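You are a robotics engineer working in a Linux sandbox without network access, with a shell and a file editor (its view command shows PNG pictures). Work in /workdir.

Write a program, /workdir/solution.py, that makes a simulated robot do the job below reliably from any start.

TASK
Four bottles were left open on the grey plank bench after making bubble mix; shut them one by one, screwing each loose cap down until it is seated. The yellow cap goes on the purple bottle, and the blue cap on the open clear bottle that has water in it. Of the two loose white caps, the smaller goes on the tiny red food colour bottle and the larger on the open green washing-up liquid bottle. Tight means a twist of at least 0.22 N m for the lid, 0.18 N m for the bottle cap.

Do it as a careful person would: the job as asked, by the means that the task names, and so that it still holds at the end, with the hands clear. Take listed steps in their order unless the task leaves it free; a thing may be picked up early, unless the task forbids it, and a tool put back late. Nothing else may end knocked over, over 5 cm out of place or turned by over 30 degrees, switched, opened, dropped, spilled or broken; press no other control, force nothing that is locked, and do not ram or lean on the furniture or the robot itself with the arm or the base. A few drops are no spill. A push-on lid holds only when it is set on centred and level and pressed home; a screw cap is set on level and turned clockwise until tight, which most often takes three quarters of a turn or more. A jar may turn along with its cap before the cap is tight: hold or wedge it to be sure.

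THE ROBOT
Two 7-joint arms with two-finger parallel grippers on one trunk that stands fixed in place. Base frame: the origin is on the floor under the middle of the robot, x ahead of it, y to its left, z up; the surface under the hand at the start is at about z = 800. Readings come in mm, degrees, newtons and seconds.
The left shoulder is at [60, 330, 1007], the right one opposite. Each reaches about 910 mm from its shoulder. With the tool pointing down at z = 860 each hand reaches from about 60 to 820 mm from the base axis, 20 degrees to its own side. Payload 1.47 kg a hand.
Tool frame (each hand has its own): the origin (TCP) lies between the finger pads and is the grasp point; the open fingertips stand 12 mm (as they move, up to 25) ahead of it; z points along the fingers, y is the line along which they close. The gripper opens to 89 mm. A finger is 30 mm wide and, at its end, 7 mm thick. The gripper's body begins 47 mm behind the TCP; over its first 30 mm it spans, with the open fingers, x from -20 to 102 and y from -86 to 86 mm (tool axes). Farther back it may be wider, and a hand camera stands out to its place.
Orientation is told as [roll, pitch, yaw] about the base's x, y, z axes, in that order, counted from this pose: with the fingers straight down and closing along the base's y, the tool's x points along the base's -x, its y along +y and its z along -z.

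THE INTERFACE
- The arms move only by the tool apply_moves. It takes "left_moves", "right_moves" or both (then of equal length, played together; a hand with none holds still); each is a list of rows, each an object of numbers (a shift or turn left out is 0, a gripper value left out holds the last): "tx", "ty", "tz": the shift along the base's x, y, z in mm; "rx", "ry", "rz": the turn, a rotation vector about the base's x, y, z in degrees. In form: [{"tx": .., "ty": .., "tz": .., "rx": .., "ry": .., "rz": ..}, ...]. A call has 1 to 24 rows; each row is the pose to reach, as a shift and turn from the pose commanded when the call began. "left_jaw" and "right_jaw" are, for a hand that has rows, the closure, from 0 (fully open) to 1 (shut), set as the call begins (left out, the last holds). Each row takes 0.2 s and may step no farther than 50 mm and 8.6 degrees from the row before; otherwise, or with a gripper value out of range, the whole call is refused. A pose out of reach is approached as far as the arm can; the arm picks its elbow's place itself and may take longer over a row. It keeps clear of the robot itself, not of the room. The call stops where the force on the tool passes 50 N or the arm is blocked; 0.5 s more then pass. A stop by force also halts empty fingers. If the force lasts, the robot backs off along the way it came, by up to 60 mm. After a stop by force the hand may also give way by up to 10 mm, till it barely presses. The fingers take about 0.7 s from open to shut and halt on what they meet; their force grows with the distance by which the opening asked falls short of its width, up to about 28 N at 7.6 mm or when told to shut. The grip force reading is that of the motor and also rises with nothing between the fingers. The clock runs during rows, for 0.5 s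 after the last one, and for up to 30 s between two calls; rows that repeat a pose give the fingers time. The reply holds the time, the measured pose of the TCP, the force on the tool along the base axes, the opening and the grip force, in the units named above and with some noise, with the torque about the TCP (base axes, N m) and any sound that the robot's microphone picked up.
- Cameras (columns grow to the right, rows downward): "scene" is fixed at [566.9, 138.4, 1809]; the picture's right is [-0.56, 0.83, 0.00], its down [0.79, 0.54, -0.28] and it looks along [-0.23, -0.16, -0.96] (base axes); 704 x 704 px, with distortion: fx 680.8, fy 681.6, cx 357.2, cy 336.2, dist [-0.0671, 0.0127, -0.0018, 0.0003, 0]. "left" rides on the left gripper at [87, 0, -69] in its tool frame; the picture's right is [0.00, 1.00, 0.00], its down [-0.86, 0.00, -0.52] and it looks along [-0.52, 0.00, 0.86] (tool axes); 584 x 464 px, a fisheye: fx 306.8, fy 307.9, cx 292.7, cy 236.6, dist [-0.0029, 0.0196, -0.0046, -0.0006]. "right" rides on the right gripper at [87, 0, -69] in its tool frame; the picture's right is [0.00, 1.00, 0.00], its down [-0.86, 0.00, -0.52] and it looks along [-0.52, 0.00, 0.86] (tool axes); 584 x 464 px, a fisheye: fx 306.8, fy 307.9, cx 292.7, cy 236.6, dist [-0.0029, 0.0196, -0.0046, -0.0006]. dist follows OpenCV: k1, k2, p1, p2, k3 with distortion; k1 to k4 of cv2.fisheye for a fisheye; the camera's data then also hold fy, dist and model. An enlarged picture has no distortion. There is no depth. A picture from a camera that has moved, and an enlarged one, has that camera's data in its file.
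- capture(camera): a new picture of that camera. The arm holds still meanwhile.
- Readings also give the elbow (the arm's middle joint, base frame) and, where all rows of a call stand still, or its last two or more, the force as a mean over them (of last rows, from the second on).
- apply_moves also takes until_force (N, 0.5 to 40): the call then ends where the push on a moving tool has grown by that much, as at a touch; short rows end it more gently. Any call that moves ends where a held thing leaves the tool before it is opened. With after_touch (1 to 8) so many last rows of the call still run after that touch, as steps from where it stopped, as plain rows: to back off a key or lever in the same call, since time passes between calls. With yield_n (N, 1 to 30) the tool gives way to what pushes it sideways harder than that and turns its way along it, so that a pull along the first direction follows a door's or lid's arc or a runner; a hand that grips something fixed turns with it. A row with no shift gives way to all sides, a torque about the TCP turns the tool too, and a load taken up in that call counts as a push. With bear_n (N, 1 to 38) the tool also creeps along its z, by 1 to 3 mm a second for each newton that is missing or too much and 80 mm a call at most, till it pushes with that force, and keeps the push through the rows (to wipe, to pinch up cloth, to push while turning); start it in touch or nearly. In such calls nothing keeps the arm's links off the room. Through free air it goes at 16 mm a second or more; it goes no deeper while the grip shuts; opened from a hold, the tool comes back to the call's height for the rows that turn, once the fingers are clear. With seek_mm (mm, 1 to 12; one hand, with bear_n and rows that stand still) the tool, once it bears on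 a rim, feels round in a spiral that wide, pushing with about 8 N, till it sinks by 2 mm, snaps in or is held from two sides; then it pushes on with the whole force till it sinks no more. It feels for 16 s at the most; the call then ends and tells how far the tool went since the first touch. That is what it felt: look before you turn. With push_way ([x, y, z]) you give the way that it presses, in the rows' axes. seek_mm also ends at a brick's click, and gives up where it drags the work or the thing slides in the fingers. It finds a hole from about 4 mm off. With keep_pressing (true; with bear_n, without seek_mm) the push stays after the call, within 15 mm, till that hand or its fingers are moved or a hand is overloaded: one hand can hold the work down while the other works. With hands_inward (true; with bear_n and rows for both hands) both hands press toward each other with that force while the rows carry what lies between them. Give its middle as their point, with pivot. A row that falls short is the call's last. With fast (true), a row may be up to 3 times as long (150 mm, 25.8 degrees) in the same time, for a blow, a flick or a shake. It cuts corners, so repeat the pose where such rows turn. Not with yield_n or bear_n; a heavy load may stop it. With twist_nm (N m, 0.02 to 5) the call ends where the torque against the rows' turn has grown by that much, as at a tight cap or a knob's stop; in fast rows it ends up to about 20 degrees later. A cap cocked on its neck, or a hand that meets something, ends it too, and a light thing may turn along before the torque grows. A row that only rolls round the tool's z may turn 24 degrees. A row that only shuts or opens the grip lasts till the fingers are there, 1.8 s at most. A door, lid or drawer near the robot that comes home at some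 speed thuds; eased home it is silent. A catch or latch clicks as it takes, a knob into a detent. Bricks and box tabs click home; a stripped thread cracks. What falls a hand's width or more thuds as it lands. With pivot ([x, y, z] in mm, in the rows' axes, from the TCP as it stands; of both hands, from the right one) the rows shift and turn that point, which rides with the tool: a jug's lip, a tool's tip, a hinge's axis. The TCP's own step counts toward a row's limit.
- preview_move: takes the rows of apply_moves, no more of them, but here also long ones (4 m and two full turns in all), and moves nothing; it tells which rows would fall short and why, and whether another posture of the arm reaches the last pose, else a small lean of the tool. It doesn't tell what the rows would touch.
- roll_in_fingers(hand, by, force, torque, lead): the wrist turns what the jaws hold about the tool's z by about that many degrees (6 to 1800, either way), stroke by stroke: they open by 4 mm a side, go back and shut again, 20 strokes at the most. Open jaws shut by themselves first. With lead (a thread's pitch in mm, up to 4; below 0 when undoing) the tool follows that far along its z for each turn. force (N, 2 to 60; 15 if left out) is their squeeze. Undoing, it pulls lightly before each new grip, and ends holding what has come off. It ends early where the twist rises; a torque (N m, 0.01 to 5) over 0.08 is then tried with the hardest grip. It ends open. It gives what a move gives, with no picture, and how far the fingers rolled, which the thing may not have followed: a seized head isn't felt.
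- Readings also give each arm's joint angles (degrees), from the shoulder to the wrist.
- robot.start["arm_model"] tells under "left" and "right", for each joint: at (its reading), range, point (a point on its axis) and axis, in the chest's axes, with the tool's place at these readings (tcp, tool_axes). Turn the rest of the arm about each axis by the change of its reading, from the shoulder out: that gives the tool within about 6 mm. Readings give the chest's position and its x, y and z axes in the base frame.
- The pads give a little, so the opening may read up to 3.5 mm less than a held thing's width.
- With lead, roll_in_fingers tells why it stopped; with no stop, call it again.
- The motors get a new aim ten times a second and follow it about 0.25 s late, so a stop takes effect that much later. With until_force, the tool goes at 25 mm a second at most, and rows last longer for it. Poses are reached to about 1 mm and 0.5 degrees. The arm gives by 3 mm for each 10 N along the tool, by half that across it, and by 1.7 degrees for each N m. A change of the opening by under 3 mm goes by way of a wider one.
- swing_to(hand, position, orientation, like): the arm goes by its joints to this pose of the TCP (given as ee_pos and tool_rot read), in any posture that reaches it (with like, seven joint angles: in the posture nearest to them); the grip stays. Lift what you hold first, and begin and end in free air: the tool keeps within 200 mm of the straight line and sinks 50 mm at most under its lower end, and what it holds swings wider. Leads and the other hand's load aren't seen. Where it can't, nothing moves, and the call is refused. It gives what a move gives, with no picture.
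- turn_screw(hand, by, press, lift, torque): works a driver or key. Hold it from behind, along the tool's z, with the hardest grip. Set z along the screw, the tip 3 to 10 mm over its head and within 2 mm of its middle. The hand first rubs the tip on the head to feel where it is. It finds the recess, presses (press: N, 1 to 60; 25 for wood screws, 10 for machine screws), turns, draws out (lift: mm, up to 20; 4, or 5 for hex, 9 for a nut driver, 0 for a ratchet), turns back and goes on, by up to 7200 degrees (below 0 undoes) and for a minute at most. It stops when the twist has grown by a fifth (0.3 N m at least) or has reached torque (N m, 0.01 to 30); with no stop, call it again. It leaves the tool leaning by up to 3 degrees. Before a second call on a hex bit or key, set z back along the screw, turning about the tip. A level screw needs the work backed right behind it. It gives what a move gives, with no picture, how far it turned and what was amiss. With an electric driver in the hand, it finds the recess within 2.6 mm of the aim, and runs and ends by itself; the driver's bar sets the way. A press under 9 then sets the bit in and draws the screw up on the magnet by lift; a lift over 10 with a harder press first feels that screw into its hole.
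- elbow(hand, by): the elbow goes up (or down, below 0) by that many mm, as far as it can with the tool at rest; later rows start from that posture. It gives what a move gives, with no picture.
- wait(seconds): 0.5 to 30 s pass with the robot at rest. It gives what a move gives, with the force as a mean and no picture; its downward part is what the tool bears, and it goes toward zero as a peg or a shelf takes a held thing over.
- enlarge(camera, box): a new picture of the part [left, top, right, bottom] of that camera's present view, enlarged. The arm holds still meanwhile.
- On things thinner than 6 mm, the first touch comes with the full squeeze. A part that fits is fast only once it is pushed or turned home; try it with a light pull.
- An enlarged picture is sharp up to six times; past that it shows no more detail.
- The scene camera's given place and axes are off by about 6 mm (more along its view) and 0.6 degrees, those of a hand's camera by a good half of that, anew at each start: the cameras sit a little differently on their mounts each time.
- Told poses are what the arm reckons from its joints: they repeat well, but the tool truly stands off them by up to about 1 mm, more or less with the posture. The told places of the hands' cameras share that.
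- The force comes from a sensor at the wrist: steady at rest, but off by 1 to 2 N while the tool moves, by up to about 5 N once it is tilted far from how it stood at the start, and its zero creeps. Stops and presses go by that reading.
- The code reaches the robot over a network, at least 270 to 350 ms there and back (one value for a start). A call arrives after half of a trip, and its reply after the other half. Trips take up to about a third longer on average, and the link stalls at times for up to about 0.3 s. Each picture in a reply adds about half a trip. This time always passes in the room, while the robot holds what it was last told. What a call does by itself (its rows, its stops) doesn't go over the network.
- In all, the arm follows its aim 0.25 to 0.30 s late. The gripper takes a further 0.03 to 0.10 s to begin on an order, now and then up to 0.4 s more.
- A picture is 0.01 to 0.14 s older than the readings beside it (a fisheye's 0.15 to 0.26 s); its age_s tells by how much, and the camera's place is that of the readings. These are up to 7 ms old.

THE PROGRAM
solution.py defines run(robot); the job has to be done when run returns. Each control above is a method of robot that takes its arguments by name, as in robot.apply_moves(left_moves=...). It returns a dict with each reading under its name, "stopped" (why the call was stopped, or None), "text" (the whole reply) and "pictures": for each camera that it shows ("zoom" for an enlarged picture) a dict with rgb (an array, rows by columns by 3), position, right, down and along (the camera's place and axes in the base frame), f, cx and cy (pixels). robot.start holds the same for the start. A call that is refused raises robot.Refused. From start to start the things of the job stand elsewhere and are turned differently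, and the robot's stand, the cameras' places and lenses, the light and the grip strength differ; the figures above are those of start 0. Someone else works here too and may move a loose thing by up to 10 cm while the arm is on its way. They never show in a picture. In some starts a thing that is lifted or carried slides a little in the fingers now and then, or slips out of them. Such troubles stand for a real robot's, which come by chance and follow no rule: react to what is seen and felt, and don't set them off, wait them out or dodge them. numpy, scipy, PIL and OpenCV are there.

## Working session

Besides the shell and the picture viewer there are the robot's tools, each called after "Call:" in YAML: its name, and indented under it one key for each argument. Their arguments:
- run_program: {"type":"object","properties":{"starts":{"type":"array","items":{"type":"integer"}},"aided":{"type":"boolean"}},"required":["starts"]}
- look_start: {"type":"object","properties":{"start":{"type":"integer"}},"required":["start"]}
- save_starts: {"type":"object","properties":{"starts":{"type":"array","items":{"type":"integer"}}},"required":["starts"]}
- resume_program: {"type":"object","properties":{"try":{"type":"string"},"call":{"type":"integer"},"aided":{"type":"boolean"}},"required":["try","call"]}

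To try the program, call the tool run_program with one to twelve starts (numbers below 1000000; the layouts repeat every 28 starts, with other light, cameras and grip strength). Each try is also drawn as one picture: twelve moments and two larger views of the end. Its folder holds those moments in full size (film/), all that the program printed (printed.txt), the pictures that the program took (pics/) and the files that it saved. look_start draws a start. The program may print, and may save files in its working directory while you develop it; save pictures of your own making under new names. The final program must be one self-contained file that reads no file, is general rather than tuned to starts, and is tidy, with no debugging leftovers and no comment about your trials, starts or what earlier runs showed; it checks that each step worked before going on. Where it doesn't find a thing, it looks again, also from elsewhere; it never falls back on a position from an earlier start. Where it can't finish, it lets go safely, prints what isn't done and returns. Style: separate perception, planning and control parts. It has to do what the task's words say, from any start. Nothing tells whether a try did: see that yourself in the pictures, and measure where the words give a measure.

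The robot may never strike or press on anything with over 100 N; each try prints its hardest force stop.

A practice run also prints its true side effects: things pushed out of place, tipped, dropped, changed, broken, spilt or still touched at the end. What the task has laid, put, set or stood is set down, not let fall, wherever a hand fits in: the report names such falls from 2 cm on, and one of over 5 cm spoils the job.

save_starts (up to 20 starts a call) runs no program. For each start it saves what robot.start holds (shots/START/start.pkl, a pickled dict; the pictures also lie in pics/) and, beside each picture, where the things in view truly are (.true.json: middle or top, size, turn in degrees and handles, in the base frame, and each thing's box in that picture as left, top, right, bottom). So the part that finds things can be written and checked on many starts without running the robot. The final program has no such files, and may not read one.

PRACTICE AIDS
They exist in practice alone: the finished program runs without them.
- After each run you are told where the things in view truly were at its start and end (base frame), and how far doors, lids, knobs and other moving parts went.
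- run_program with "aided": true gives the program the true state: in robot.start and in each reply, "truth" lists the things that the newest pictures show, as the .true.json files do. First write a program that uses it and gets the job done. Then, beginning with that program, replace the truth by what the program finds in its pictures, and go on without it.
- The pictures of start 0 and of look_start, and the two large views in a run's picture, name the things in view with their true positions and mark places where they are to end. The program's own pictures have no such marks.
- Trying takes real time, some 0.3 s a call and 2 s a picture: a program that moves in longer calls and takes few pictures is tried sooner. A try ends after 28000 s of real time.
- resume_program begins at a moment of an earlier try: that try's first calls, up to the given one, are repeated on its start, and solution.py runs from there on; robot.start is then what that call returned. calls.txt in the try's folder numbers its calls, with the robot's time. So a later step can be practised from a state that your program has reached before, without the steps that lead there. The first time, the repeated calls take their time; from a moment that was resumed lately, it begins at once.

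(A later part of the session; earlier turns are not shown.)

```bash
cd /workdir && sed -n 318,468p src/c_planning.py
```

```text
    def obstacles(self, places, without=()):
        columns = [c for thing, xy in places.items() if thing not in without for c in columns_of(thing, xy)]
        return np.array(columns + self.fence).reshape(-1, 4)

    def on_edge(self, thing):
        return self.overturned.get(thing, UP)[2] == 0.0

    def nearest_first(self, xy):
        return sorted(SIDES, key=lambda side: np.linalg.norm(xy - self.arms[side].shoulder[:2]))

    def distrust(self, side, thing, heading):
        """How much a way of getting at a thing is like those that went wrong before."""
        return sum(max(0.0, 1.0 - abs(wrap(heading - tried)) / 30.0)
                   for who, what, tried in self.failures if (who, what) == (side, thing))

    # ---- from above --------------------------------------------------------------------

    def descent(self, side, thing, xy, columns, holder=None):
        """How a hand gets at a cap on the bench or at the top of a bottle, or None."""
        cap, top = (thing, thing.top) if thing in CAPS else (thing.cap, thing.top + LOOSE_RISE)
        arm, opening = self.arms[side], 2 * cap.radius + 14.0
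        low, high, bearing = at(xy, top + CAP_GRIP - 3.0), at(xy, overhead_z(thing)), arm.bearing(xy)
        postures = [arm.pointing_down(position, bearing) for position in (low, high)]
        if any(joints is None for joints in postures):
            return None
        links = arm.links(np.array(postures))
        if gap_to_columns(links, columns).min() < MARGIN or (holder and gap_between(links, holder.body) < 3 * MARGIN):
            return None
        twists = np.arange(TWIST_LIMIT, -TWIST_LIMIT - 1, -10.0)
        if self.on_edge(thing):
            twists = wrap(heading_of(self.overturned[thing]) - bearing + np.array([0.0, 180.0]))
        shape, widest, run = hand_shape(opening), [], []
        for twist in twists[np.abs(twists) <= TWIST_LIMIT]:
            heading = bearing + twist
            hand = placed(shape, line(low, high, 25.0), tool_axes(heading))
            gap = gap_to_columns(hand, columns).min()
            if holder:
                gap = min(gap, gap_between(hand[0], holder.body) + MARGIN / 2,
                          gap_between(hand[0], holder.body[holder.body[:, 3] > 40.0]) - MARGIN)
            merit = min(gap, 30.0) - 0.02 * abs(twist) - 15.0 * self.distrust(side, thing, heading)
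            run = run + [(merit, heading, hand)] if gap > MARGIN else []
            widest = max(widest, run, key=len)
        if not widest:
            return None
        spare = max(0, len(widest) - 18)
        stroke = widest[spare // 2][1], widest[spare // 2 - spare - 1][1]
        _, heading, hand = max(widest, key=lambda option: option[0])
        return Descent(side, opening, heading, stroke, hand.reshape(-1, 4))

    def pick(self, side, cap, places):
        return self.descent(side, cap, places[cap], self.obstacles(places, without=(cap,)))

    def setting(self, bottle, places):
        """How one hand can put the cap on the bottle where it stands, or None."""
        xy, columns = places[bottle], self.obstacles(places, without=(bottle, bottle.cap))
        for side in self.nearest_first(xy):
            seat = self.descent(side, bottle, xy, columns)
            pick = seat and self.pick(side, bottle.cap, places)
            if pick:
                return SetPlan(pick, seat, np.vstack([pick.room, seat.room]))
        return None

    def climb(self, pick, bottle, places, start):
        """Where a hand with a cap gets to its travelling height: as far along its way as it has room to."""
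        shape, columns = hand_shape(2 * bottle.cap.radius), self.obstacles(places, without=(bottle.cap,))
        for share in (0.8, 0.6, 0.4, 0.2, 0.0):
            corner = at(start[:2] + share * (places[bottle] - start[:2]), overhead_z(bottle))
            hand = placed(shape, line(start, corner), tool_axes(pick.heading))
            within_twist = abs(pick.heading - self.arms[pick.side].bearing(corner)) <= TWIST_LIMIT + 5.0
            if within_twist and gap_to_columns(hand, columns).min() > 2.5 * MARGIN:
                break
        return corner

    def spots(self, side, cap, places, near):
        """The free places at which this hand can put a cap down, with how, the nearest to `near` first."""
        columns = self.obstacles(places, without=(cap,))
        spots = [np.array([self.front + back, y]) for back in (0.0, 40.0, 80.0)
                 for y in np.arange(self.known[:, 1].min() - 40.0, self.known[:, 1].max() + 41.0, 35.0)]
        for xy in sorted(spots, key=lambda xy: np.linalg.norm(xy - near)):
            if gap_to_columns(np.array([[*xy, BENCH, 40.0]]), columns) > 0:
                descent = self.descent(side, cap, xy, columns)
                if descent:
                    yield xy, descent

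    def righting(self, cap, places):
        """How to tip an overturned cap over, or None."""
        columns = self.obstacles(places, without=(cap,))
        for side in self.nearest_first(places[cap]):
            pick = self.pick(side, cap, places)
            for xy, _ in self.spots(side, cap, places, places[cap]) if pick else ():
                for twist in (90.0, -90.0, 65.0, -65.0, 115.0, -115.0):
                    heading = self.arms[side].bearing(xy) + twist
                    room = self.tipping_room(side, cap, xy, heading, columns)
                    if room is not None and not self.distrust(side, "tipping", heading):
                        return TipPlan(pick, xy, heading, np.vstack([pick.room, room]))
        return None

    def tipping_room(self, side, cap, xy, heading, columns):
        """What a hand sweeps as it comes down and tips a cap, as spheres; None if it has no room or reach."""
        middle, seed = at(xy, BENCH + cap.height / 2), self.arms[side].pointing_down(at(xy, 900.0), heading)
        poses = [(position, tool_axes(heading)) for position in line(at(xy, TRAVEL_Z), at(xy, cap.top + CAP_GRIP), 40.0)]
        poses += [tipping_pose(cap, True, middle, heading, dip) for dip in (105.0, *np.linspace(*TIPPING, 10))]
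        room = np.vstack([placed(hand_shape(2 * cap.radius + 14.0), *pose) for pose in poses])
        if seed is None or gap_to_columns(room, columns) < 1.5 * MARGIN:
            return None
        return None if self.follow(side, *map(np.array, zip(*poses)), seed, columns) is None else room

    # ---- from the side -----------------------------------------------------------------

    def tightening(self, bottle, places):
        """How to hold a bottle where the other hand can turn its cap, or None."""
        def drawback(holder, goal):
            return self.strain(other(holder), goal)

        columns = self.obstacles(places, without=(bottle,))
        for hold in islice(self.holds(bottle, places[bottle], columns, drawback), 60):
            hold.sequel = self.descent(other(hold.holder), bottle, hold.route[-1], columns, hold)
            if hold.sequel and hold.sequel.stroke[0] - hold.sequel.stroke[1] > 45.0:
                return hold
        return None

    def strain(self, side, xy):
        """What it costs a hand to work from above at a place."""
        reach = np.linalg.norm(xy - self.arms[side].shoulder[:2])
        return 1.5 * max(0.0, reach - 610.0) if reach < 680.0 else np.inf

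    def fetching(self, bottle, places):
        """How to carry a bottle to a place where it can get its cap, or None."""
        others = {thing: xy for thing, xy in places.items() if thing != bottle}
        sides = [side for side in SIDES if self.pick(side, bottle.cap, others)]

        def drawback(holder, goal):
            setting = min(self.strain(side, goal) for side in sides)
            return setting + min(self.strain(other(holder), goal), 250.0) + crowding(goal, others)

        return self.clearing(bottle, places, drawback, lambda moved: self.setting(bottle, moved)) if sides else None

    def next_step(self, bottle, places):
        """The plan for what a bottle needs next, or None if its neighbours leave no room for it."""
        if bottle.cap in places and bottle.cap in self.overturned:
            return self.righting(bottle.cap, places)
        if bottle.cap in places:
            return self.setting(bottle, places) or self.fetching(bottle, places)
        return self.tightening(bottle, places)

    def making_room(self, bottle, places):
        """How to move a neighbour aside so that the work on a bottle can go on, or None."""
        wanted = [places[thing] for thing in (bottle, bottle.cap) if thing in places]
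        neighbours = [b for b in BOTTLES if b in places and (b != bottle or b.cap in self.overturned)]
        for neighbour in sorted(neighbours, key=lambda thing: np.linalg.norm(wanted - places[thing], axis=1).min()):
```

```bash
cd /workdir && cat src/e_lookout.py src/f_job.py | head -c 29500
```

```text
# ======================================================================================
# Control: keeping track of the things
# ======================================================================================


class Lookout:
    """Knows where the things stand, and takes the looks that keep this up to date."""

    def __init__(self, link, planner, hands):
        self.eyes, self.planner, self.hands = Eyes(link), planner, hands
        self.places = {}          # the bottles, and the caps that lie on the bench
        self.capped = {}          # the bottles that have their cap on, and how far it stands above the mouth
        self.carried = None       # the cap that is in a hand
        self.alarms = []          # the things that were missed on the way, and where
        self.tours = Counter()    # how often the hands have gone looking for a thing in vain

    def looks(self, thing):
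        return replace(looks_of(thing, self.capped.get(thing)), on_edge=self.planner.on_edge(thing))

    def wanted(self):
        """The things that should be on the bench."""
        return BOTTLES + tuple(b.cap for b in BOTTLES if b not in self.capped and b.cap != self.carried)

    def visible(self, picture, thing):
        """Whether a picture should show the thing if it stands where it did."""
        looks, eye = self.looks(thing), picture.pose[0]
        point = at(self.places[thing], looks.top)
        if not picture.shows(point, 60.0) or np.linalg.norm((point - eye)[:2]) > 1.3 * (eye - point)[2]:
            return False
        arms = np.vstack([hand.body for hand in self.hands.values()])
        arms = arms[np.linalg.norm(arms[:, :3] - eye, axis=1) > arms[:, 3]]
        others = [c for t, xy in self.places.items() if t != thing for c in columns_of(t, xy)]
        return in_sight(eye, point, looks.circles[0][1], arms, np.array(others))

    def survey(self):
        """Find everything, and learn how the cameras sit by seeing the same things with each of them."""
        wide, groups = self.eyes.picture("scene"), {}
        for thing in self.wanted():
            sighting = self.eyes.search(wide, self.looks(thing), *BENCH_AREA)
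            if sighting:
                groups[thing], self.places[thing] = [sighting], sighting.xy
        note("survey", [(t.name[:3], round(g[0].score, 2)) for t, g in groups.items()])
        marks = [thing for thing in groups if thing.colour != "clear"]
        for hand in self.hands.values() if marks else ():
            shoulder = hand.arm.shoulder[:2]
            out = np.mean(sorted((self.places[t] - shoulder for t in marks), key=np.linalg.norm)[:4], 0)
            xy = shoulder + out * np.clip(np.linalg.norm(out), 420.0, 600.0) / np.linalg.norm(out)
            for twist in (-110.0, 0.0, 110.0):
                hand.face(at(xy, 1020.0), hand.arm.bearing(xy) + twist)
                picture = self.eyes.picture(hand.side)
                for thing in marks:
                    if self.visible(picture, thing):
                        sighting = self.eyes.spot(picture, self.looks(thing), self.places[thing], 30.0)
                        groups[thing] += [sighting] if sighting else []
            hand.face(self.planner.rest(hand.side), 0.0)
        self.eyes.rig.learn(groups.values())
        for thing, group in groups.items():
            self.places[thing] = group[0].xy
            note(thing.name, len(group), self.places[thing], np.std([s.xy for s in group], 0), thing)
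        note(self.eyes.rig.mounts)

    def absent(self, *cameras):
        """The things that a camera should show at their places but does not, each with that picture."""
        unchecked = list(self.places)
        for camera in cameras:
            wide = self.eyes.picture(camera) if unchecked else None
            for thing in [thing for thing in unchecked if self.visible(wide, thing)]:
                unchecked.remove(thing)
                if not self.eyes.confirms(wide, self.looks(thing), self.places[thing]):
                    note("gone", camera, thing.name, self.places[thing], thing)
                    yield thing, wide

    def make_sure(self, *cameras):
        """Check that nothing was moved.  What was missed and then found at the same place is hard to see there."""
        for thing, wide in self.absent(*cameras):
            xy = self.places[thing]
            if any(missed == thing and np.linalg.norm(xy - place) < 6.0 for missed, place in self.alarms):
                sighting = self.eyes.search(wide, self.looks(thing), xy, np.full(2, NUDGE))
                if not sighting or np.linalg.norm(sighting.xy - xy) < 8.0:
                    continue
            self.alarms.append((thing, self.places.pop(thing)))
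            raise Setback(f"the {thing.name} is no longer seen at {np.round(xy)}")

    def sight(self, hand, thing, within=10.0):
        """Measure a thing's place closely with a hand's camera."""
        xy, looks = self.places.pop(thing), self.looks(thing)
        close = self.eyes.close_up(self.eyes.picture(hand.side), at(xy, looks.top))
        sighting = self.eyes.measure(close, looks, xy, within)
        note("sight", thing.name, sighting and (sighting.xy, round(sighting.score, 2)), xy, thing, *([thing.cap] if thing in self.capped else []))
        if not sighting:
            raise Setback(f"the {hand.side} camera does not show the {thing.name} as it should be")
        self.places[thing] = sighting.xy
        return sighting

    def grasp(self, hand, cap, before=None):
        """Where the middle of a held cap is, from the TCP: at first on the bench, later wherever it slid."""
        wide = self.eyes.picture(hand.side)
        position, axes = hand.position, hand.axes
        if before is None:
            centres = grid(at(position, BENCH + cap.height / 2), 4.0, 0.2)
        else:
            centres = position + axes @ before + np.arange(-14.0, 14.0, 0.25)[:, None] * axes[:, 2]
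        score, centre, _ = best_pose(self.eyes.close_up(wide, centres.mean(0), 38.0), cap, centres, UP)
        note("held", round(score, 2), (centre - position) @ axes, position, hand.opening, cap)
        if score < FAINT_EDGES or not hand.gripping:
            raise Setback(f"the {cap.name} does not sit level in the fingers")
        return (centre - position) @ axes

    def update(self, *needed):
        """With the arms out of the way: find again whatever is missing or was moved."""
        for thing, _ in self.absent("scene"):
            del self.places[thing]
        self.search("scene", *BENCH_AREA)
        sought = [thing for thing in self.missing() if (thing in needed or thing in BOTTLES) and self.tours[thing] < 2]
        for hand, xy in self.viewpoints():
            if all(thing in self.places for thing in sought):
                break
            hand.face(at(xy, SWING_Z), hand.arm.bearing(xy))
            self.search(hand.side, xy, np.array([190.0, 230.0]))
            hand.face(self.planner.rest(hand.side), 0.0)
        self.tours.update(thing for thing in sought if thing not in self.places)
        if self.places:
            self.planner.learn(self.places)

    def viewpoints(self):
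        for out in (400.0, 600.0):
            for hand in (hand for hand in self.hands.values() if not hand.gripping):
                for bearing in (-30.0, 10.0):
                    yield hand, (hand.arm.shoulder + out * direction(bearing * np.sign(hand.arm.shoulder[1])))[:2]

    def missing(self):
        return [thing for thing in self.wanted() if thing not in self.places]

    def search(self, camera, middle, half):
        """Look for the missing things in a box."""
        missing = self.missing()
        wide = self.eyes.picture(camera) if missing else None
        for thing in missing:
            find = self.find_cap if thing in CAPS else self.find_bottle
            sighting = find(wide, thing, middle, half)
            note("search", camera, thing.name, sighting and (sighting.xy, round(sighting.score, 2), sighting.facing), self.capped.get(thing), thing)
            if sighting:
                self.places[thing] = sighting.xy

    def find_cap(self, wide, cap, middle, half):
        sighting = cap in self.wanted() and self.eyes.search_cap(wide, cap, middle, half, self.places.values())
        self.planner.overturned.pop(cap, None)
        if sighting and sighting.facing[2] < 1.0:
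            self.planner.overturned[cap] = sighting.facing
        return sighting

    def find_bottle(self, wide, bottle, middle, half):
        """Unless its cap is tight or known to be elsewhere, a bottle may turn up with or without it."""
        rises = [self.capped.get(bottle)]
        if rises != [SEATED_RISE] and bottle.cap not in self.places and bottle.cap != self.carried:
            rises = [None, LOOSE_RISE]
        found = [(self.eyes.search(wide, looks_of(bottle, rise), middle, half), rise) for rise in rises]
        sighting, rise = max(found, key=lambda f: f[0].score - looks_of(bottle, f[1]).least if f[0] else -1.0)
        if sighting and rise:
            self.capped[bottle] = rise
        elif sighting:
            self.capped.pop(bottle, None)
        return sighting


# ======================================================================================
# Control: the job
# ======================================================================================

PITCH = 3.0               # lead of the threads
# Degrees turned against resistance, and the extra twist (N m) asked by then: less, once a grip begins to slip.
TWIST_MARGINS = (24.0, 34.0), (0.08, 0.035)
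LEAST_TURN = 150.0        # a cap that jams before it has turned this far is cocked, not tight
PROBES = 20               # tries to find the neck with a cap
PATIENCE = 9              # setbacks after which a bottle is given up


class Job:
    def __init__(self, robot):
        self.link = Link(robot)
        self.planner = Planner(robot.start)
        self.hands = {side: Hand(self.link, side, self.planner.arms[side]) for side in SIDES}
        self.lookout = Lookout(self.link, self.planner, self.hands)
        self.places = self.lookout.places
        self.grips = {}           # the hands whose fingers are round a bottle
        self.homes = {}           # where the things that were moved belong
        self.turned = Counter()   # how far each bottle's cap has been screwed on
        self.trying = None        # hand, thing and heading of the approach that is under way

    # ---- going back to rest ------------------------------------------------------------

    def withdraw(self):
        """Put down whatever the hands hold and bring them to rest; one that holds a bottle goes last."""
        carrier = None
        for hand in sorted(self.hands.values(), key=lambda hand: hand.side in self.grips):
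            if hand.side in self.grips:
                self.let_go(hand)
            elif hand.gripping and self.lookout.carried and hand.aim[2] > BENCH + 65.0:
                hand.rise(TRAVEL_Z)
                hand.face(self.planner.waiting_place(hand.side), 0.0)
                carrier = hand
                continue
            elif hand.asked == 0.0:
                self.release(hand)
            self.park(hand)
        if carrier and carrier.gripping:
            self.lay_down(carrier, self.lookout.carried)
        self.lookout.carried = None
        if carrier:
            self.park(carrier)

    def release(self, hand):
        """Open the fingers where they are; a cap that hangs just above the bench is first stood down."""
        if hand.gripping and self.lookout.carried:
            hand.touch_down(hand.aim - 25.0 * UP, 3.0)
        hand.open_to(hand.opening + 12.0)

    def park(self, hand):
        place, arm = self.planner.rest(hand.side), hand.arm
        if not hand.pointing_down or hand.aim[2] > SWING_Z + 10.0:
            hand.rise(SWING_Z)
            try:
                hand.swing(place, tool_axes(0.0), arm.pointing_down(place, 0.0))
            except Setback:
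                heading = arm.bearing(hand.aim)
                nearer = at(arm.shoulder + 450.0 * direction(heading), SWING_Z)
                hand.swing(nearer, tool_axes(heading), arm.pointing_down(nearer, heading))
        if np.linalg.norm(hand.position - place) > 10.0:
            hand.rise(TRAVEL_Z)
            hand.face(place, 0.0)

    # ---- caps on the bench -------------------------------------------------------------

    def close_on(self, hand, cap):
        if abs(hand.open_to(0.0) - 2 * cap.radius) > 3.5:
            raise Setback(f"the fingers do not feel the {cap.name}")

    def pick_up(self, hand, cap, pick):
        """Close the fingers on a cap that lies on the bench."""
        self.trying = hand.side, cap, pick.heading
        hand.face(at(self.places[cap], TRAVEL_Z), pick.heading, opening=pick.opening)
        self.lookout.make_sure("scene", hand.side)
        hand.go(at(self.places[cap], BENCH + (72.0 if self.planner.on_edge(cap) else 58.0)))
        xy = self.lookout.sight(hand, cap).xy
        self.homes.setdefault(cap, xy)
        hand.go(at(xy, cap.top + CAP_GRIP), step=15.0)
        del self.places[cap]
        self.close_on(hand, cap)
        self.lookout.carried = cap

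    def lay_down(self, hand, cap):
        """Put a held cap back on the bench."""
        self.lookout.update()
        xy, descent = next(self.planner.spots(hand.side, cap, self.places, self.homes[cap]), (None, None))
        if xy is None:
            raise Setback(f"there is no place to put the {cap.name} down")
        self.lower(hand, cap, xy, descent.heading)

    def lower(self, hand, cap, xy, heading):
        """Carry a cap to a spot, stand it down and open the fingers."""
        hand.rise(TRAVEL_Z)
        hand.face(at(xy, TRAVEL_Z), heading)
        self.lookout.make_sure("scene")
        hand.go(at(xy, cap.top + CAP_GRIP + 22.0))
        hand.touch_down(at(xy, cap.top + CAP_GRIP - 2.0), 3.0)
        if not hand.gripping:
            raise Setback(f"the {cap.name} has slipped out of the fingers")
        hand.open_to(2 * cap.radius + 8.0)
        self.lookout.carried = None

    def right(self, cap, plan):
        """Take an overturned cap to a roomy spot, and tip it over there: twice if it is upside down."""
        hand, on_edge = self.hands[plan.pick.side], self.planner.on_edge(cap)
        self.pick_up(hand, cap, plan.pick)
        self.trying = hand.side, "tipping", plan.heading
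        self.lower(hand, cap, plan.spot, plan.heading)
        if not on_edge:
            self.tip_over(hand, cap, plan, False)
        self.tip_over(hand, cap, plan, True)

    def tip_over(self, hand, cap, plan, on_edge):
        """Give the cap that lies between the open fingers a quarter turn."""
        before, after = (cap.radius, cap.height / 2) if on_edge else (cap.height / 2, cap.radius)
        middle, lifted = at(plan.spot, BENCH + before), at(plan.spot, BENCH + cap.radius + 10.0)
        position, axes = tipping_pose(cap, on_edge, middle, plan.heading, TIPPING[0])
        if not hand.pointing_down:
            hand.go(*tipping_pose(cap, on_edge, middle + 3.0 * UP, plan.heading, TIPPING[1]))
            hand.tilt(middle + 3.0 * UP, axes)
        hand.go(position, axes)
        self.close_on(hand, cap)
        self.lookout.carried = cap
        hand.go(position + lifted - middle, settle=0)
        hand.tilt(lifted, tool_axes(plan.heading, TIPPING[1]))
        hand.touch_down(hand.aim - (lifted[2] - BENCH - after + 3.0) * UP, 3.0)
        hand.open_to(2 * cap.radius + 8.0)
        self.lookout.carried = None
        note("tipped", hand.position, cap)

    # ---- setting a cap on --------------------------------------------------------------

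    def set_on(self, bottle, plan):
        """Fetch the cap and leave it on the neck, level but loose."""
        hand, cap, seat, hover = self.hands[plan.seat.side], bottle.cap, plan.seat, bottle.top + LOOK_RISE
        self.trying = hand.side, bottle, seat.heading
        hand.face(at(self.places[bottle], overhead_z(bottle)), seat.stroke[0], opening=seat.opening)
        self.lookout.make_sure("scene", hand.side)
        sightings = []
        for heading in seat.stroke:
            hand.face(at(self.places[bottle], hover), heading)
            sightings.append(self.lookout.sight(hand, bottle))
        self.lookout.eyes.rig.learn([sightings])
        note("neck", [s.xy for s in sightings])
        hand.rise(TRAVEL_Z)

        self.pick_up(hand, cap, plan.pick)
        grasp = self.lookout.grasp(hand, cap)
        self.trying = hand.side, bottle, seat.heading
        hand.go(hand.aim + 25.0 * UP, settle=0)
        hand.go(self.planner.climb(plan.pick, bottle, self.places, hand.aim), settle=0)
        hand.face(at(self.places[bottle], overhead_z(bottle)), seat.heading)
        self.lookout.make_sure("scene", hand.side)
        hand.go(at(self.places[bottle], hover))
        self.lookout.sight(hand, bottle)
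        self.find_neck(hand, bottle, self.lookout.grasp(hand, cap, grasp))

        hand.open_to(seat.opening)
        self.lookout.carried, self.lookout.capped[bottle], self.turned[bottle] = None, LOOSE_RISE, 0.0
        hand.rise(bottle.top + 55.0)
        self.lookout.sight(hand, bottle, 6.0)

    def find_neck(self, hand, bottle, grasp):
        """Lower the held cap, and again a little aside if it meets the rim, until it sinks over the neck."""
        cap, neck, misses = bottle.cap, self.places[bottle], []
        on_rim = bottle.top + cap.height / 2
        for _ in range(PROBES):
            aim = at(neck + next_probe(misses), on_rim) - hand.axes @ grasp
            hand.go(aim + (4.0 if misses else 9.0) * UP)
            met = hand.touch_down(aim - 14.0 * UP, 3.0)
            if not hand.gripping:
                raise Setback(f"the {cap.name} has slipped out of the fingers")
            if abs((hand.position + hand.axes @ grasp)[2] - on_rim) > 2.0:
                with suppress(Setback):
                    grasp = self.lookout.grasp(hand, cap, grasp)
            middle = hand.position + hand.axes @ grasp
            note("contact", middle - at(neck, on_rim), ((middle - at(neck, on_rim)) @ hand.axes)[:2], hand.reading("wrist_force"), cap, bottle)
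            if middle[2] < on_rim - 12.0 and not met:
                raise Setback(f"the {cap.name} meets no neck")
            if middle[2] < on_rim - 4.5:
                self.places[bottle] = middle[:2]
                return
            misses.append(middle[:2] - neck)
            hand.shift((on_rim + 4.0 - middle[2]) * UP, settle=0)
        raise Setback(f"the {cap.name} does not go over the neck")

    # ---- bottles -----------------------------------------------------------------------

    def take_hold(self, plan):
        hand, grip, bottle = self.hands[plan.holder], plan.grip, plan.grip.bottle
        self.trying = hand.side, bottle, grip.heading
        hand.swing(grip.overhead(self.places[bottle]), grip.axes, plan.posture)
        self.lookout.make_sure("scene", hand.side)
        low = grip.stand_off(self.places[bottle])
        hand.go(at(low, max(low[2], bottle.top - 10.0)), grip.axes, opening=grip.opening)
        xy = self.lookout.sight(hand, bottle).xy
        hand.go(grip.stand_off(xy))
        self.lookout.make_sure("scene")
        self.grips[hand.side] = grip
        hand.go(grip.position(xy), step=12.0)
        self.squeeze(hand, bottle)
        return hand

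    def squeeze(self, hand, bottle):
        width = hand.open_to(bottle.squeeze)
        note("holding", width, hand.reading("finger_force"), hand.reading("wrist_force"), bottle)
        if abs(width - (2 * bottle.radius - 2.0)) > 3.5 or not hand.gripping:
            raise Setback(f"the fingers do not feel the {bottle.name}")

    def carry(self, hand, route):
        """Carry a held bottle just above the bench, stand it down and let it settle."""
        grip = self.grips[hand.side]
        self.homes[grip.bottle] = self.homes.pop(grip.bottle, route[0])
        hand.go(hand.aim + CARRY_LIFT * UP, step=14.0, settle=0)
        for xy in route[1:]:
            hand.go(grip.position(xy) + CARRY_LIFT * UP, step=14.0, settle=0)
            note("carry", hand.position, hand.opening, grip.bottle)
        self.stand_down(hand)
        hand.open_to(2 * grip.bottle.radius + 8.0)
        note("stood", hand.position, grip.bottle)

    def stand_down(self, hand):
        grip = self.grips[hand.side]
        xy = self.places[grip.bottle] = (hand.aim + grip.depth * grip.axes[:, 2])[:2]
        if hand.gripping and hand.aim[2] > grip.position(xy)[2] + 2.0:
            hand.touch_down(grip.position(xy) - 5.0 * UP, 4.0)

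    def let_go(self, hand):
        if hand.gripping:
            self.stand_down(hand)
        grip = self.grips.pop(hand.side)
        hand.open_to(grip.opening)
        hand.go(grip.stand_off((hand.aim + grip.depth * grip.axes[:, 2])[:2]), step=15.0)

    def move_bottle(self, plan):
        self.carry(self.take_hold(plan), plan.route)

    # ---- screwing ----------------------------------------------------------------------

    def screw_down(self, bottle, plan):
        """Hold the bottle with one hand, where the other reaches it, and turn its cap tight."""
        holder, hand, seat = self.take_hold(plan), self.hands[plan.sequel.side], plan.sequel
        if len(plan.route) > 1:
            self.carry(holder, plan.route)
            holder.go(plan.grip.position(self.places[bottle]), step=5.0)
            self.squeeze(holder, bottle)
        hand.face(at(self.places[bottle], overhead_z(bottle)), seat.stroke[0], opening=seat.opening)
        self.lookout.make_sure("scene")
        hand.go(at(self.places[bottle], bottle.top + 55.0))
        xy = self.lookout.sight(hand, bottle, 12.0).xy
        hand.go(at(xy, bottle.top + LOOSE_RISE + CAP_GRIP), step=15.0)
        self.tighten(hand, bottle, seat)
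        if self.turned[bottle] < LEAST_TURN:
            self.take_off(hand, bottle, seat)
            raise Setback(f"the {bottle.cap.name} was cocked on its neck")
        hand.open_to(seat.opening)
        self.lookout.capped[bottle] = SEATED_RISE
        hand.rise(bottle.top + 55.0)
        self.lookout.sight(hand, bottle, 6.0)
        self.park(hand)
        if len(plan.route) > 1:
            self.carry(holder, plan.route[::-1])

    def regrip(self, hand, bottle, seat, heading):
        """Open the fingers and turn them back round the cap."""
        hand.open_to(seat.opening)
        hand.face(at(self.places[bottle], bottle.top + SEATED_RISE + 1.0 + CAP_GRIP), heading)

    def tighten(self, hand, bottle, seat):
        """Turn the cap stroke by stroke, and in small steps once it resists, until it is tight."""
        first, last = seat.stroke
        twist, strained, resists, zero = 0.0, 0.0, False, None
        while twist < (goal := bottle.tight + np.interp(strained, *TWIST_MARGINS)):
            if self.turned[bottle] > 1100.0 or strained > 45.0:
                raise Setback(f"the {bottle.cap.name} does not get tight")
            if zero is not None and hand.heading - last < 6.0:
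                self.regrip(hand, bottle, seat, first)
                zero = None
            if zero is None:
                zero = hand.torque[2]
                self.close_on(hand, bottle.cap)
                note("regrip", hand.opening, hand.reading("wrist_force"), zero)
            before = hand.heading
            if resists:
                step = float(np.clip((goal - twist) / 0.04, 2.0, 6.0))
                hand.shift(np.zeros(3), -step * UP)
                strained += step
            elif self.turned[bottle] < 90.0:
                resists = hand.shift(np.zeros(3), (last - before) * UP, settle=0, twist_nm=0.08, bear_n=4.0)
            else:
                sink = PITCH * (last - before) / 360.0
                resists = hand.shift(sink * UP, (last - before) * UP, settle=0, twist_nm=0.08)
            self.turned[bottle] += before - hand.heading
            twist = max(twist, hand.torque[2] - zero)
            resists = resists or twist > 0.06
            note("turn", round(self.turned[bottle]), round(twist, 2), bool(resists), round(hand.position[2] - bottle.top, 1), hand.reading("wrist_force"), round(self.hands[other(hand.side)].torque[2], 2), bottle.cap, bottle)

    def take_off(self, hand, bottle, seat):
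        """Unscrew a cap and lift it off its neck."""
        span = seat.stroke[0] - seat.stroke[1]
        while self.turned[bottle] > -90.0:
            self.regrip(hand, bottle, seat, seat.stroke[1])
            self.close_on(hand, bottle.cap)
            hand.shift(PITCH * span / 360.0 * UP, span * UP)
            self.turned[bottle] -= span
            note("undo", round(self.turned[bottle]), hand.reading("wrist_force"), bottle.cap, bottle)
        self.turned[bottle] = 0.0
        if hand.shift(20.0 * UP, step=5.0, until_force=6.0):
            raise Setback(f"the {bottle.cap.name} does not come off")
        del self.lookout.capped[bottle]
        self.lookout.carried = bottle.cap

    # ---- the order of the work ---------------------------------------------------------

    def advance(self, bottle):
        """Take the next step toward shutting a bottle."""
        self.lookout.update(bottle.cap)
        for thing in self.lookout.missing():
            if thing in (bottle, bottle.cap):
                raise Setback(f"the {thing.name} is not found")
        plan = self.planner.next_step(bottle, self.places)
        if isinstance(plan, TipPlan):
            note("PLAN tip", bottle.cap.name, plan.pick.side, round(plan.pick.heading), plan.spot, round(plan.heading), self.planner.overturned[bottle.cap])
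            return self.right(bottle.cap, plan)
        if isinstance(plan, SetPlan):
            note("PLAN set", bottle.name, plan.seat.side, round(plan.pick.heading), round(plan.seat.heading), np.array(plan.seat.stroke))
            return self.set_on(bottle, plan)
        if plan and bottle in self.lookout.capped:
            note("PLAN screw", bottle.name, plan.holder, plan.grip.heading, np.array(plan.route).ravel(), np.array(plan.sequel.stroke))
            return self.screw_down(bottle, plan)
        plan = plan or self.planner.making_room(bottle, self.places)
        if plan is None:
            raise Setback(f"there is no room to work on the {bottle.name}")
        note("PLAN room", plan.grip.bottle.name, plan.holder, plan.grip.heading, np.array(plan.route).ravel())
        return self.move_bottle(plan)

    def unshut(self):
        return [bottle for bottle in BOTTLES if self.lookout.capped.get(bottle) != SEATED_RISE]

    def strays(self, by):
        """The bottles that stand this far from where they belong, the one that was moved last first."""
        return [thing for thing, home in reversed(self.homes.items())
                if thing in BOTTLES and thing in self.places and np.linalg.norm(self.places[thing] - home) > by]

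    def put_back(self):
        """Carry one of the bottles that were moved aside back to its place."""
        self.lookout.update()
        for bottle in self.strays(22.0):
            plan = self.planner.putting_back(bottle, self.places, self.homes[bottle])
            if plan:
                note("PLAN back", plan.grip.bottle.name, plan.holder, plan.grip.heading, np.array(plan.route).ravel())
                return self.move_bottle(plan)
        return None

    def attempt(self, step, *arguments):
        """Take a step from rest; returns whether it went well."""
        self.trying = None
        try:
            self.withdraw()
            step(*arguments)
        except Setback as setback:
            print(f"Setback: {setback}.")
            note("state", *BOTTLES, *CAPS)
            self.planner.failures += [self.trying] if self.trying else []
            return False
        return True

    def insist(self, step):
        return any(self.attempt(step) for _ in range(3))

    def work(self):
        self.insist(self.lookout.survey)
        setbacks = Counter()
        for _ in range(70):
            left = [bottle for bottle in self.unshut() if setbacks[bottle] < PATIENCE]
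            if not left:
                break
            bottle = min(left, key=lambda bottle: setbacks[bottle] // 3)
            setbacks[bottle] += not self.attempt(self.advance, bottle)
        for _ in range(2 * len(BOTTLES)):
            if self.strays(30.0):
                self.attempt(self.put_back)
        self.report(self.insist(self.lookout.update))

    def report(self, at_rest):
        faults = [f"the {bottle.name} is not shut tight" for bottle in self.unshut()]
        faults += [f"the {thing.name} is not to be seen" for thing in self.lookout.missing()]
        faults += [f"the {bottle.name} is not back at its place" for bottle in self.strays(45.0)]
        faults += [] if at_rest else ["the hands are not back at rest"]
        print(f"Not done: {'; '.join(faults)}." if faults else "All four bottles are shut tight.")


def run(robot):
    Job(robot).work()
```

```bash
cd /workdir && cat dev/z_log.py dev/build.sh dev/check.py dev/load.py dev/find.py dev/mp.py dev/sub.py; ls runs | tail -30
```

```text
# ---------------- development logging (not part of the final program) ----------------
np.set_printoptions(precision=1, suppress=True, linewidth=250)
_NAMES = {'food colour bottle': 2, 'washing-up liquid bottle': 3, 'empty plastic bottle': 1, 'bubble mix bottle': 0}
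_T, _IDS, _NOW, _H = {}, {}, [0.0, 0], []
def _parse(things):
    for t in things or []:
        k = _IDS.get(t.get('id'))
        if k is None:
            if t['name'] in _NAMES: k = BOTTLES[_NAMES[t['name']]]
            elif t['name'] == 'bottle cap': k = CAPS[1]
            elif t['name'] == 'lid': k = {36: CAPS[0], 24: CAPS[2], 32: CAPS[3]}.get(round(sorted(t['size'])[1]))
            if k is not None and t.get('id'): _IDS[t['id']] = k
        if k is not None and t['centre'][0] < 1000:
            if k in _T and _H and np.linalg.norm(np.subtract(t['centre'], _T[k]['centre'])) > 12 and min(np.linalg.norm(np.subtract(t['centre'], h)) for h in _H) > 60 and not (k in CAPS and t['centre'][2] > 860 and not t.get('tilt', 0) > 5):
                note('JUMP', k.name, _T[k]['centre'], t['centre'], t.get('tilt'), 'hands', _H)
            _T[k] = t
def note(*words):
    out = []
    for w in words:
        if isinstance(w, (Cap, Bottle)):
            t = _T.get(w)
            out.append(f"<{w.colour[:3]} {np.array(t['centre'])} y{t.get('yaw')} t{t.get('tilt')}>" if t else '')
        else:
            out.append(str(w).replace('array', '').replace('np.float64', '').replace('  ', ' '))
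    with open('log.txt', 'a') as f: print(f"[{_NOW[1]} {_NOW[0]:.0f}s]", *out, file=f)
import builtins as _b
def print(*a, **k):
    _b.print(*a, **k)
    if 'file' not in k: note(*a)
_call = Link.call
def _logged(self, name, **arguments):
    reply = _call(self, name, **arguments)
    if 't' in reply: _H[:] = [reply['left_ee_pos'], reply['right_ee_pos']]
    _NOW[0] = reply.get('t', _NOW[0]); _NOW[1] += 1; _parse(reply.get('truth'))
    if reply.get('heard'): note('HEARD', reply['heard'])
    if reply.get('stopped') and not ((arguments.get('until_force') or arguments.get('twist_nm')) and 'left the' not in reply['stopped']): note('STOPPED', name, reply['stopped'])
    return reply
Link.call = _logged
#!/bin/bash
cd /workdir; cat src/[a-f]_*.py > solution.py; [ "$1" = final ] || cat dev/z_log.py >> solution.py; python -c "import ast;ast.parse(open('solution.py').read())"
import sys,glob,re
for d in sorted(glob.glob(f'runs/{sys.argv[1]}_*')):
    L=open(d+'/log.txt').read().splitlines()
    print('==',d)
    last=None; out=[]
    for i,l in enumerate(L):
        if ' turn ' in l: last=l
        elif last and ' sight ' in l:
            m=re.search(r'turn (-?\d+) (\S+) (\S+) (\S+) \[.*?\] (\S+) (.*)',last)
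            c=re.findall(r'<(.*?)>',l)
            out.append(f"   turned {m[1]} twist {m[2]} holder {m[5]} | {re.search(r'sight (\w+)',l)[1]} {c[-1] if c else ''}"); last=None
    print('\n'.join(out))
    n=0; pr=[]
    for l in L:
        if ' contact ' in l: n+=1
        elif n and ' sight ' in l: pr.append(n); n=0
    print('   probes',pr,'held',[re.search(r'held (\S+)',l)[1] for l in L if ' held ' in l])
    for l in L:
        if re.search('Setback|JUMP|HEARD|STOPPED|gone| off ',l): print('  ',l[:200])
import sys,time,pickle,json; sys.path.insert(0,'/workdir/dev')
from truth import *
import glob
exec(''.join(open(f).read() for f in sorted(glob.glob('/workdir/src/[a-f]_*.py'))))
KEY={'purple':BOTTLES[0],'clear':BOTTLES[1],'red':BOTTLES[2],'green':BOTTLES[3],'yellow':CAPS[0],'blue':CAPS[1],'small':CAPS[2],'large':CAPS[3]}
def places_of(s):
    t=truth(s); P={KEY[k]:np.array(v['centre'][:2]) for k,v in t.items()}
    P.setdefault(CAPS[2],P[CAPS[1]]+[0,290]); P.setdefault(CAPS[3],P[CAPS[1]]+[0,430]); return P
def zero(): return {c:np.zeros(6) for c in ('scene','left','right')}
np.set_printoptions(precision=2,suppress=True,linewidth=200)
def load_pic(path,mounts=None,camera=None):
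    d=json.load(open(path+'.json')); d={k:(np.array(v) if isinstance(v,list) else v) for k,v in d.items()}
    d['rgb']=np.ascontiguousarray(cv2.imread(path+'.png')[...,::-1])
    return Picture(camera or path.split('_')[-1].replace('zoom','scene'),d,mounts or zero())
import sys,glob,re
# list the pictures that belong to call numbers: find.py rundir call...
d=sys.argv[1]
calls=[l.split() for l in open(d+'/calls.txt') if l[0].isdigit()]
pc=[int(c[0]) for c in calls if c[3] in('capture','enlarge')]
ps=sorted(p.split('/')[-1] for p in glob.glob(d+'/pics/*.png') if not p.split('/')[-1].startswith('000'))
ps.sort(key=lambda p:int(p.split('_')[0]))
m=dict(zip(pc,ps))
print(*[d.split('/')[-1]+'/pics/'+m[int(n)] for n in sys.argv[2:] if int(n) in m])
import pickle,sys,cv2,numpy as np
# usage: mp.py dir ncols size names...
d,nc,sz=sys.argv[1],int(sys.argv[2]),int(sys.argv[3])
ims=[]
for n in sys.argv[4:]:
    im=cv2.imread(f'{d}/{n}')[...,::-1] if n.endswith('.png') else pickle.load(open(f'{d}/{n}.pkl','rb'))['rgb']
    k=sz/max(im.shape[:2]); im=cv2.resize(np.ascontiguousarray(im),None,fx=k,fy=k,interpolation=cv2.INTER_AREA)
    o=np.zeros((sz,sz,3),np.uint8); o[:im.shape[0],:im.shape[1]]=im[:sz,:sz]; cv2.putText(o,n,(5,15),0,0.5,(255,255,0)); ims.append(o)
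while len(ims)%nc: ims.append(ims[0]*0)
cv2.imwrite('/workdir/dev/o.png',np.vstack([np.hstack(ims[i:i+nc]) for i in range(0,len(ims),nc)])[...,::-1])
def sub(path,a,b):
    path='/workdir/src/'+path
    s=open(path).read(); assert s.count(a)==1,(path,a,s.count(a)); open(path,'w').write(s.replace(a,b))
023_start4
023_start8
024_start13
024_start17
024_start19
024_start26
025_start1
025_start13
025_start16
025_start2
025_start27
025_start5
025_start6
025_start7
026_start13
026_start2
026_start5
026_start7
027_start28
027_start31
027_start32
027_start36
027_start37
027_start38
027_start39
027_start40
027_start42
027_start43
027_start46
027_start48
```

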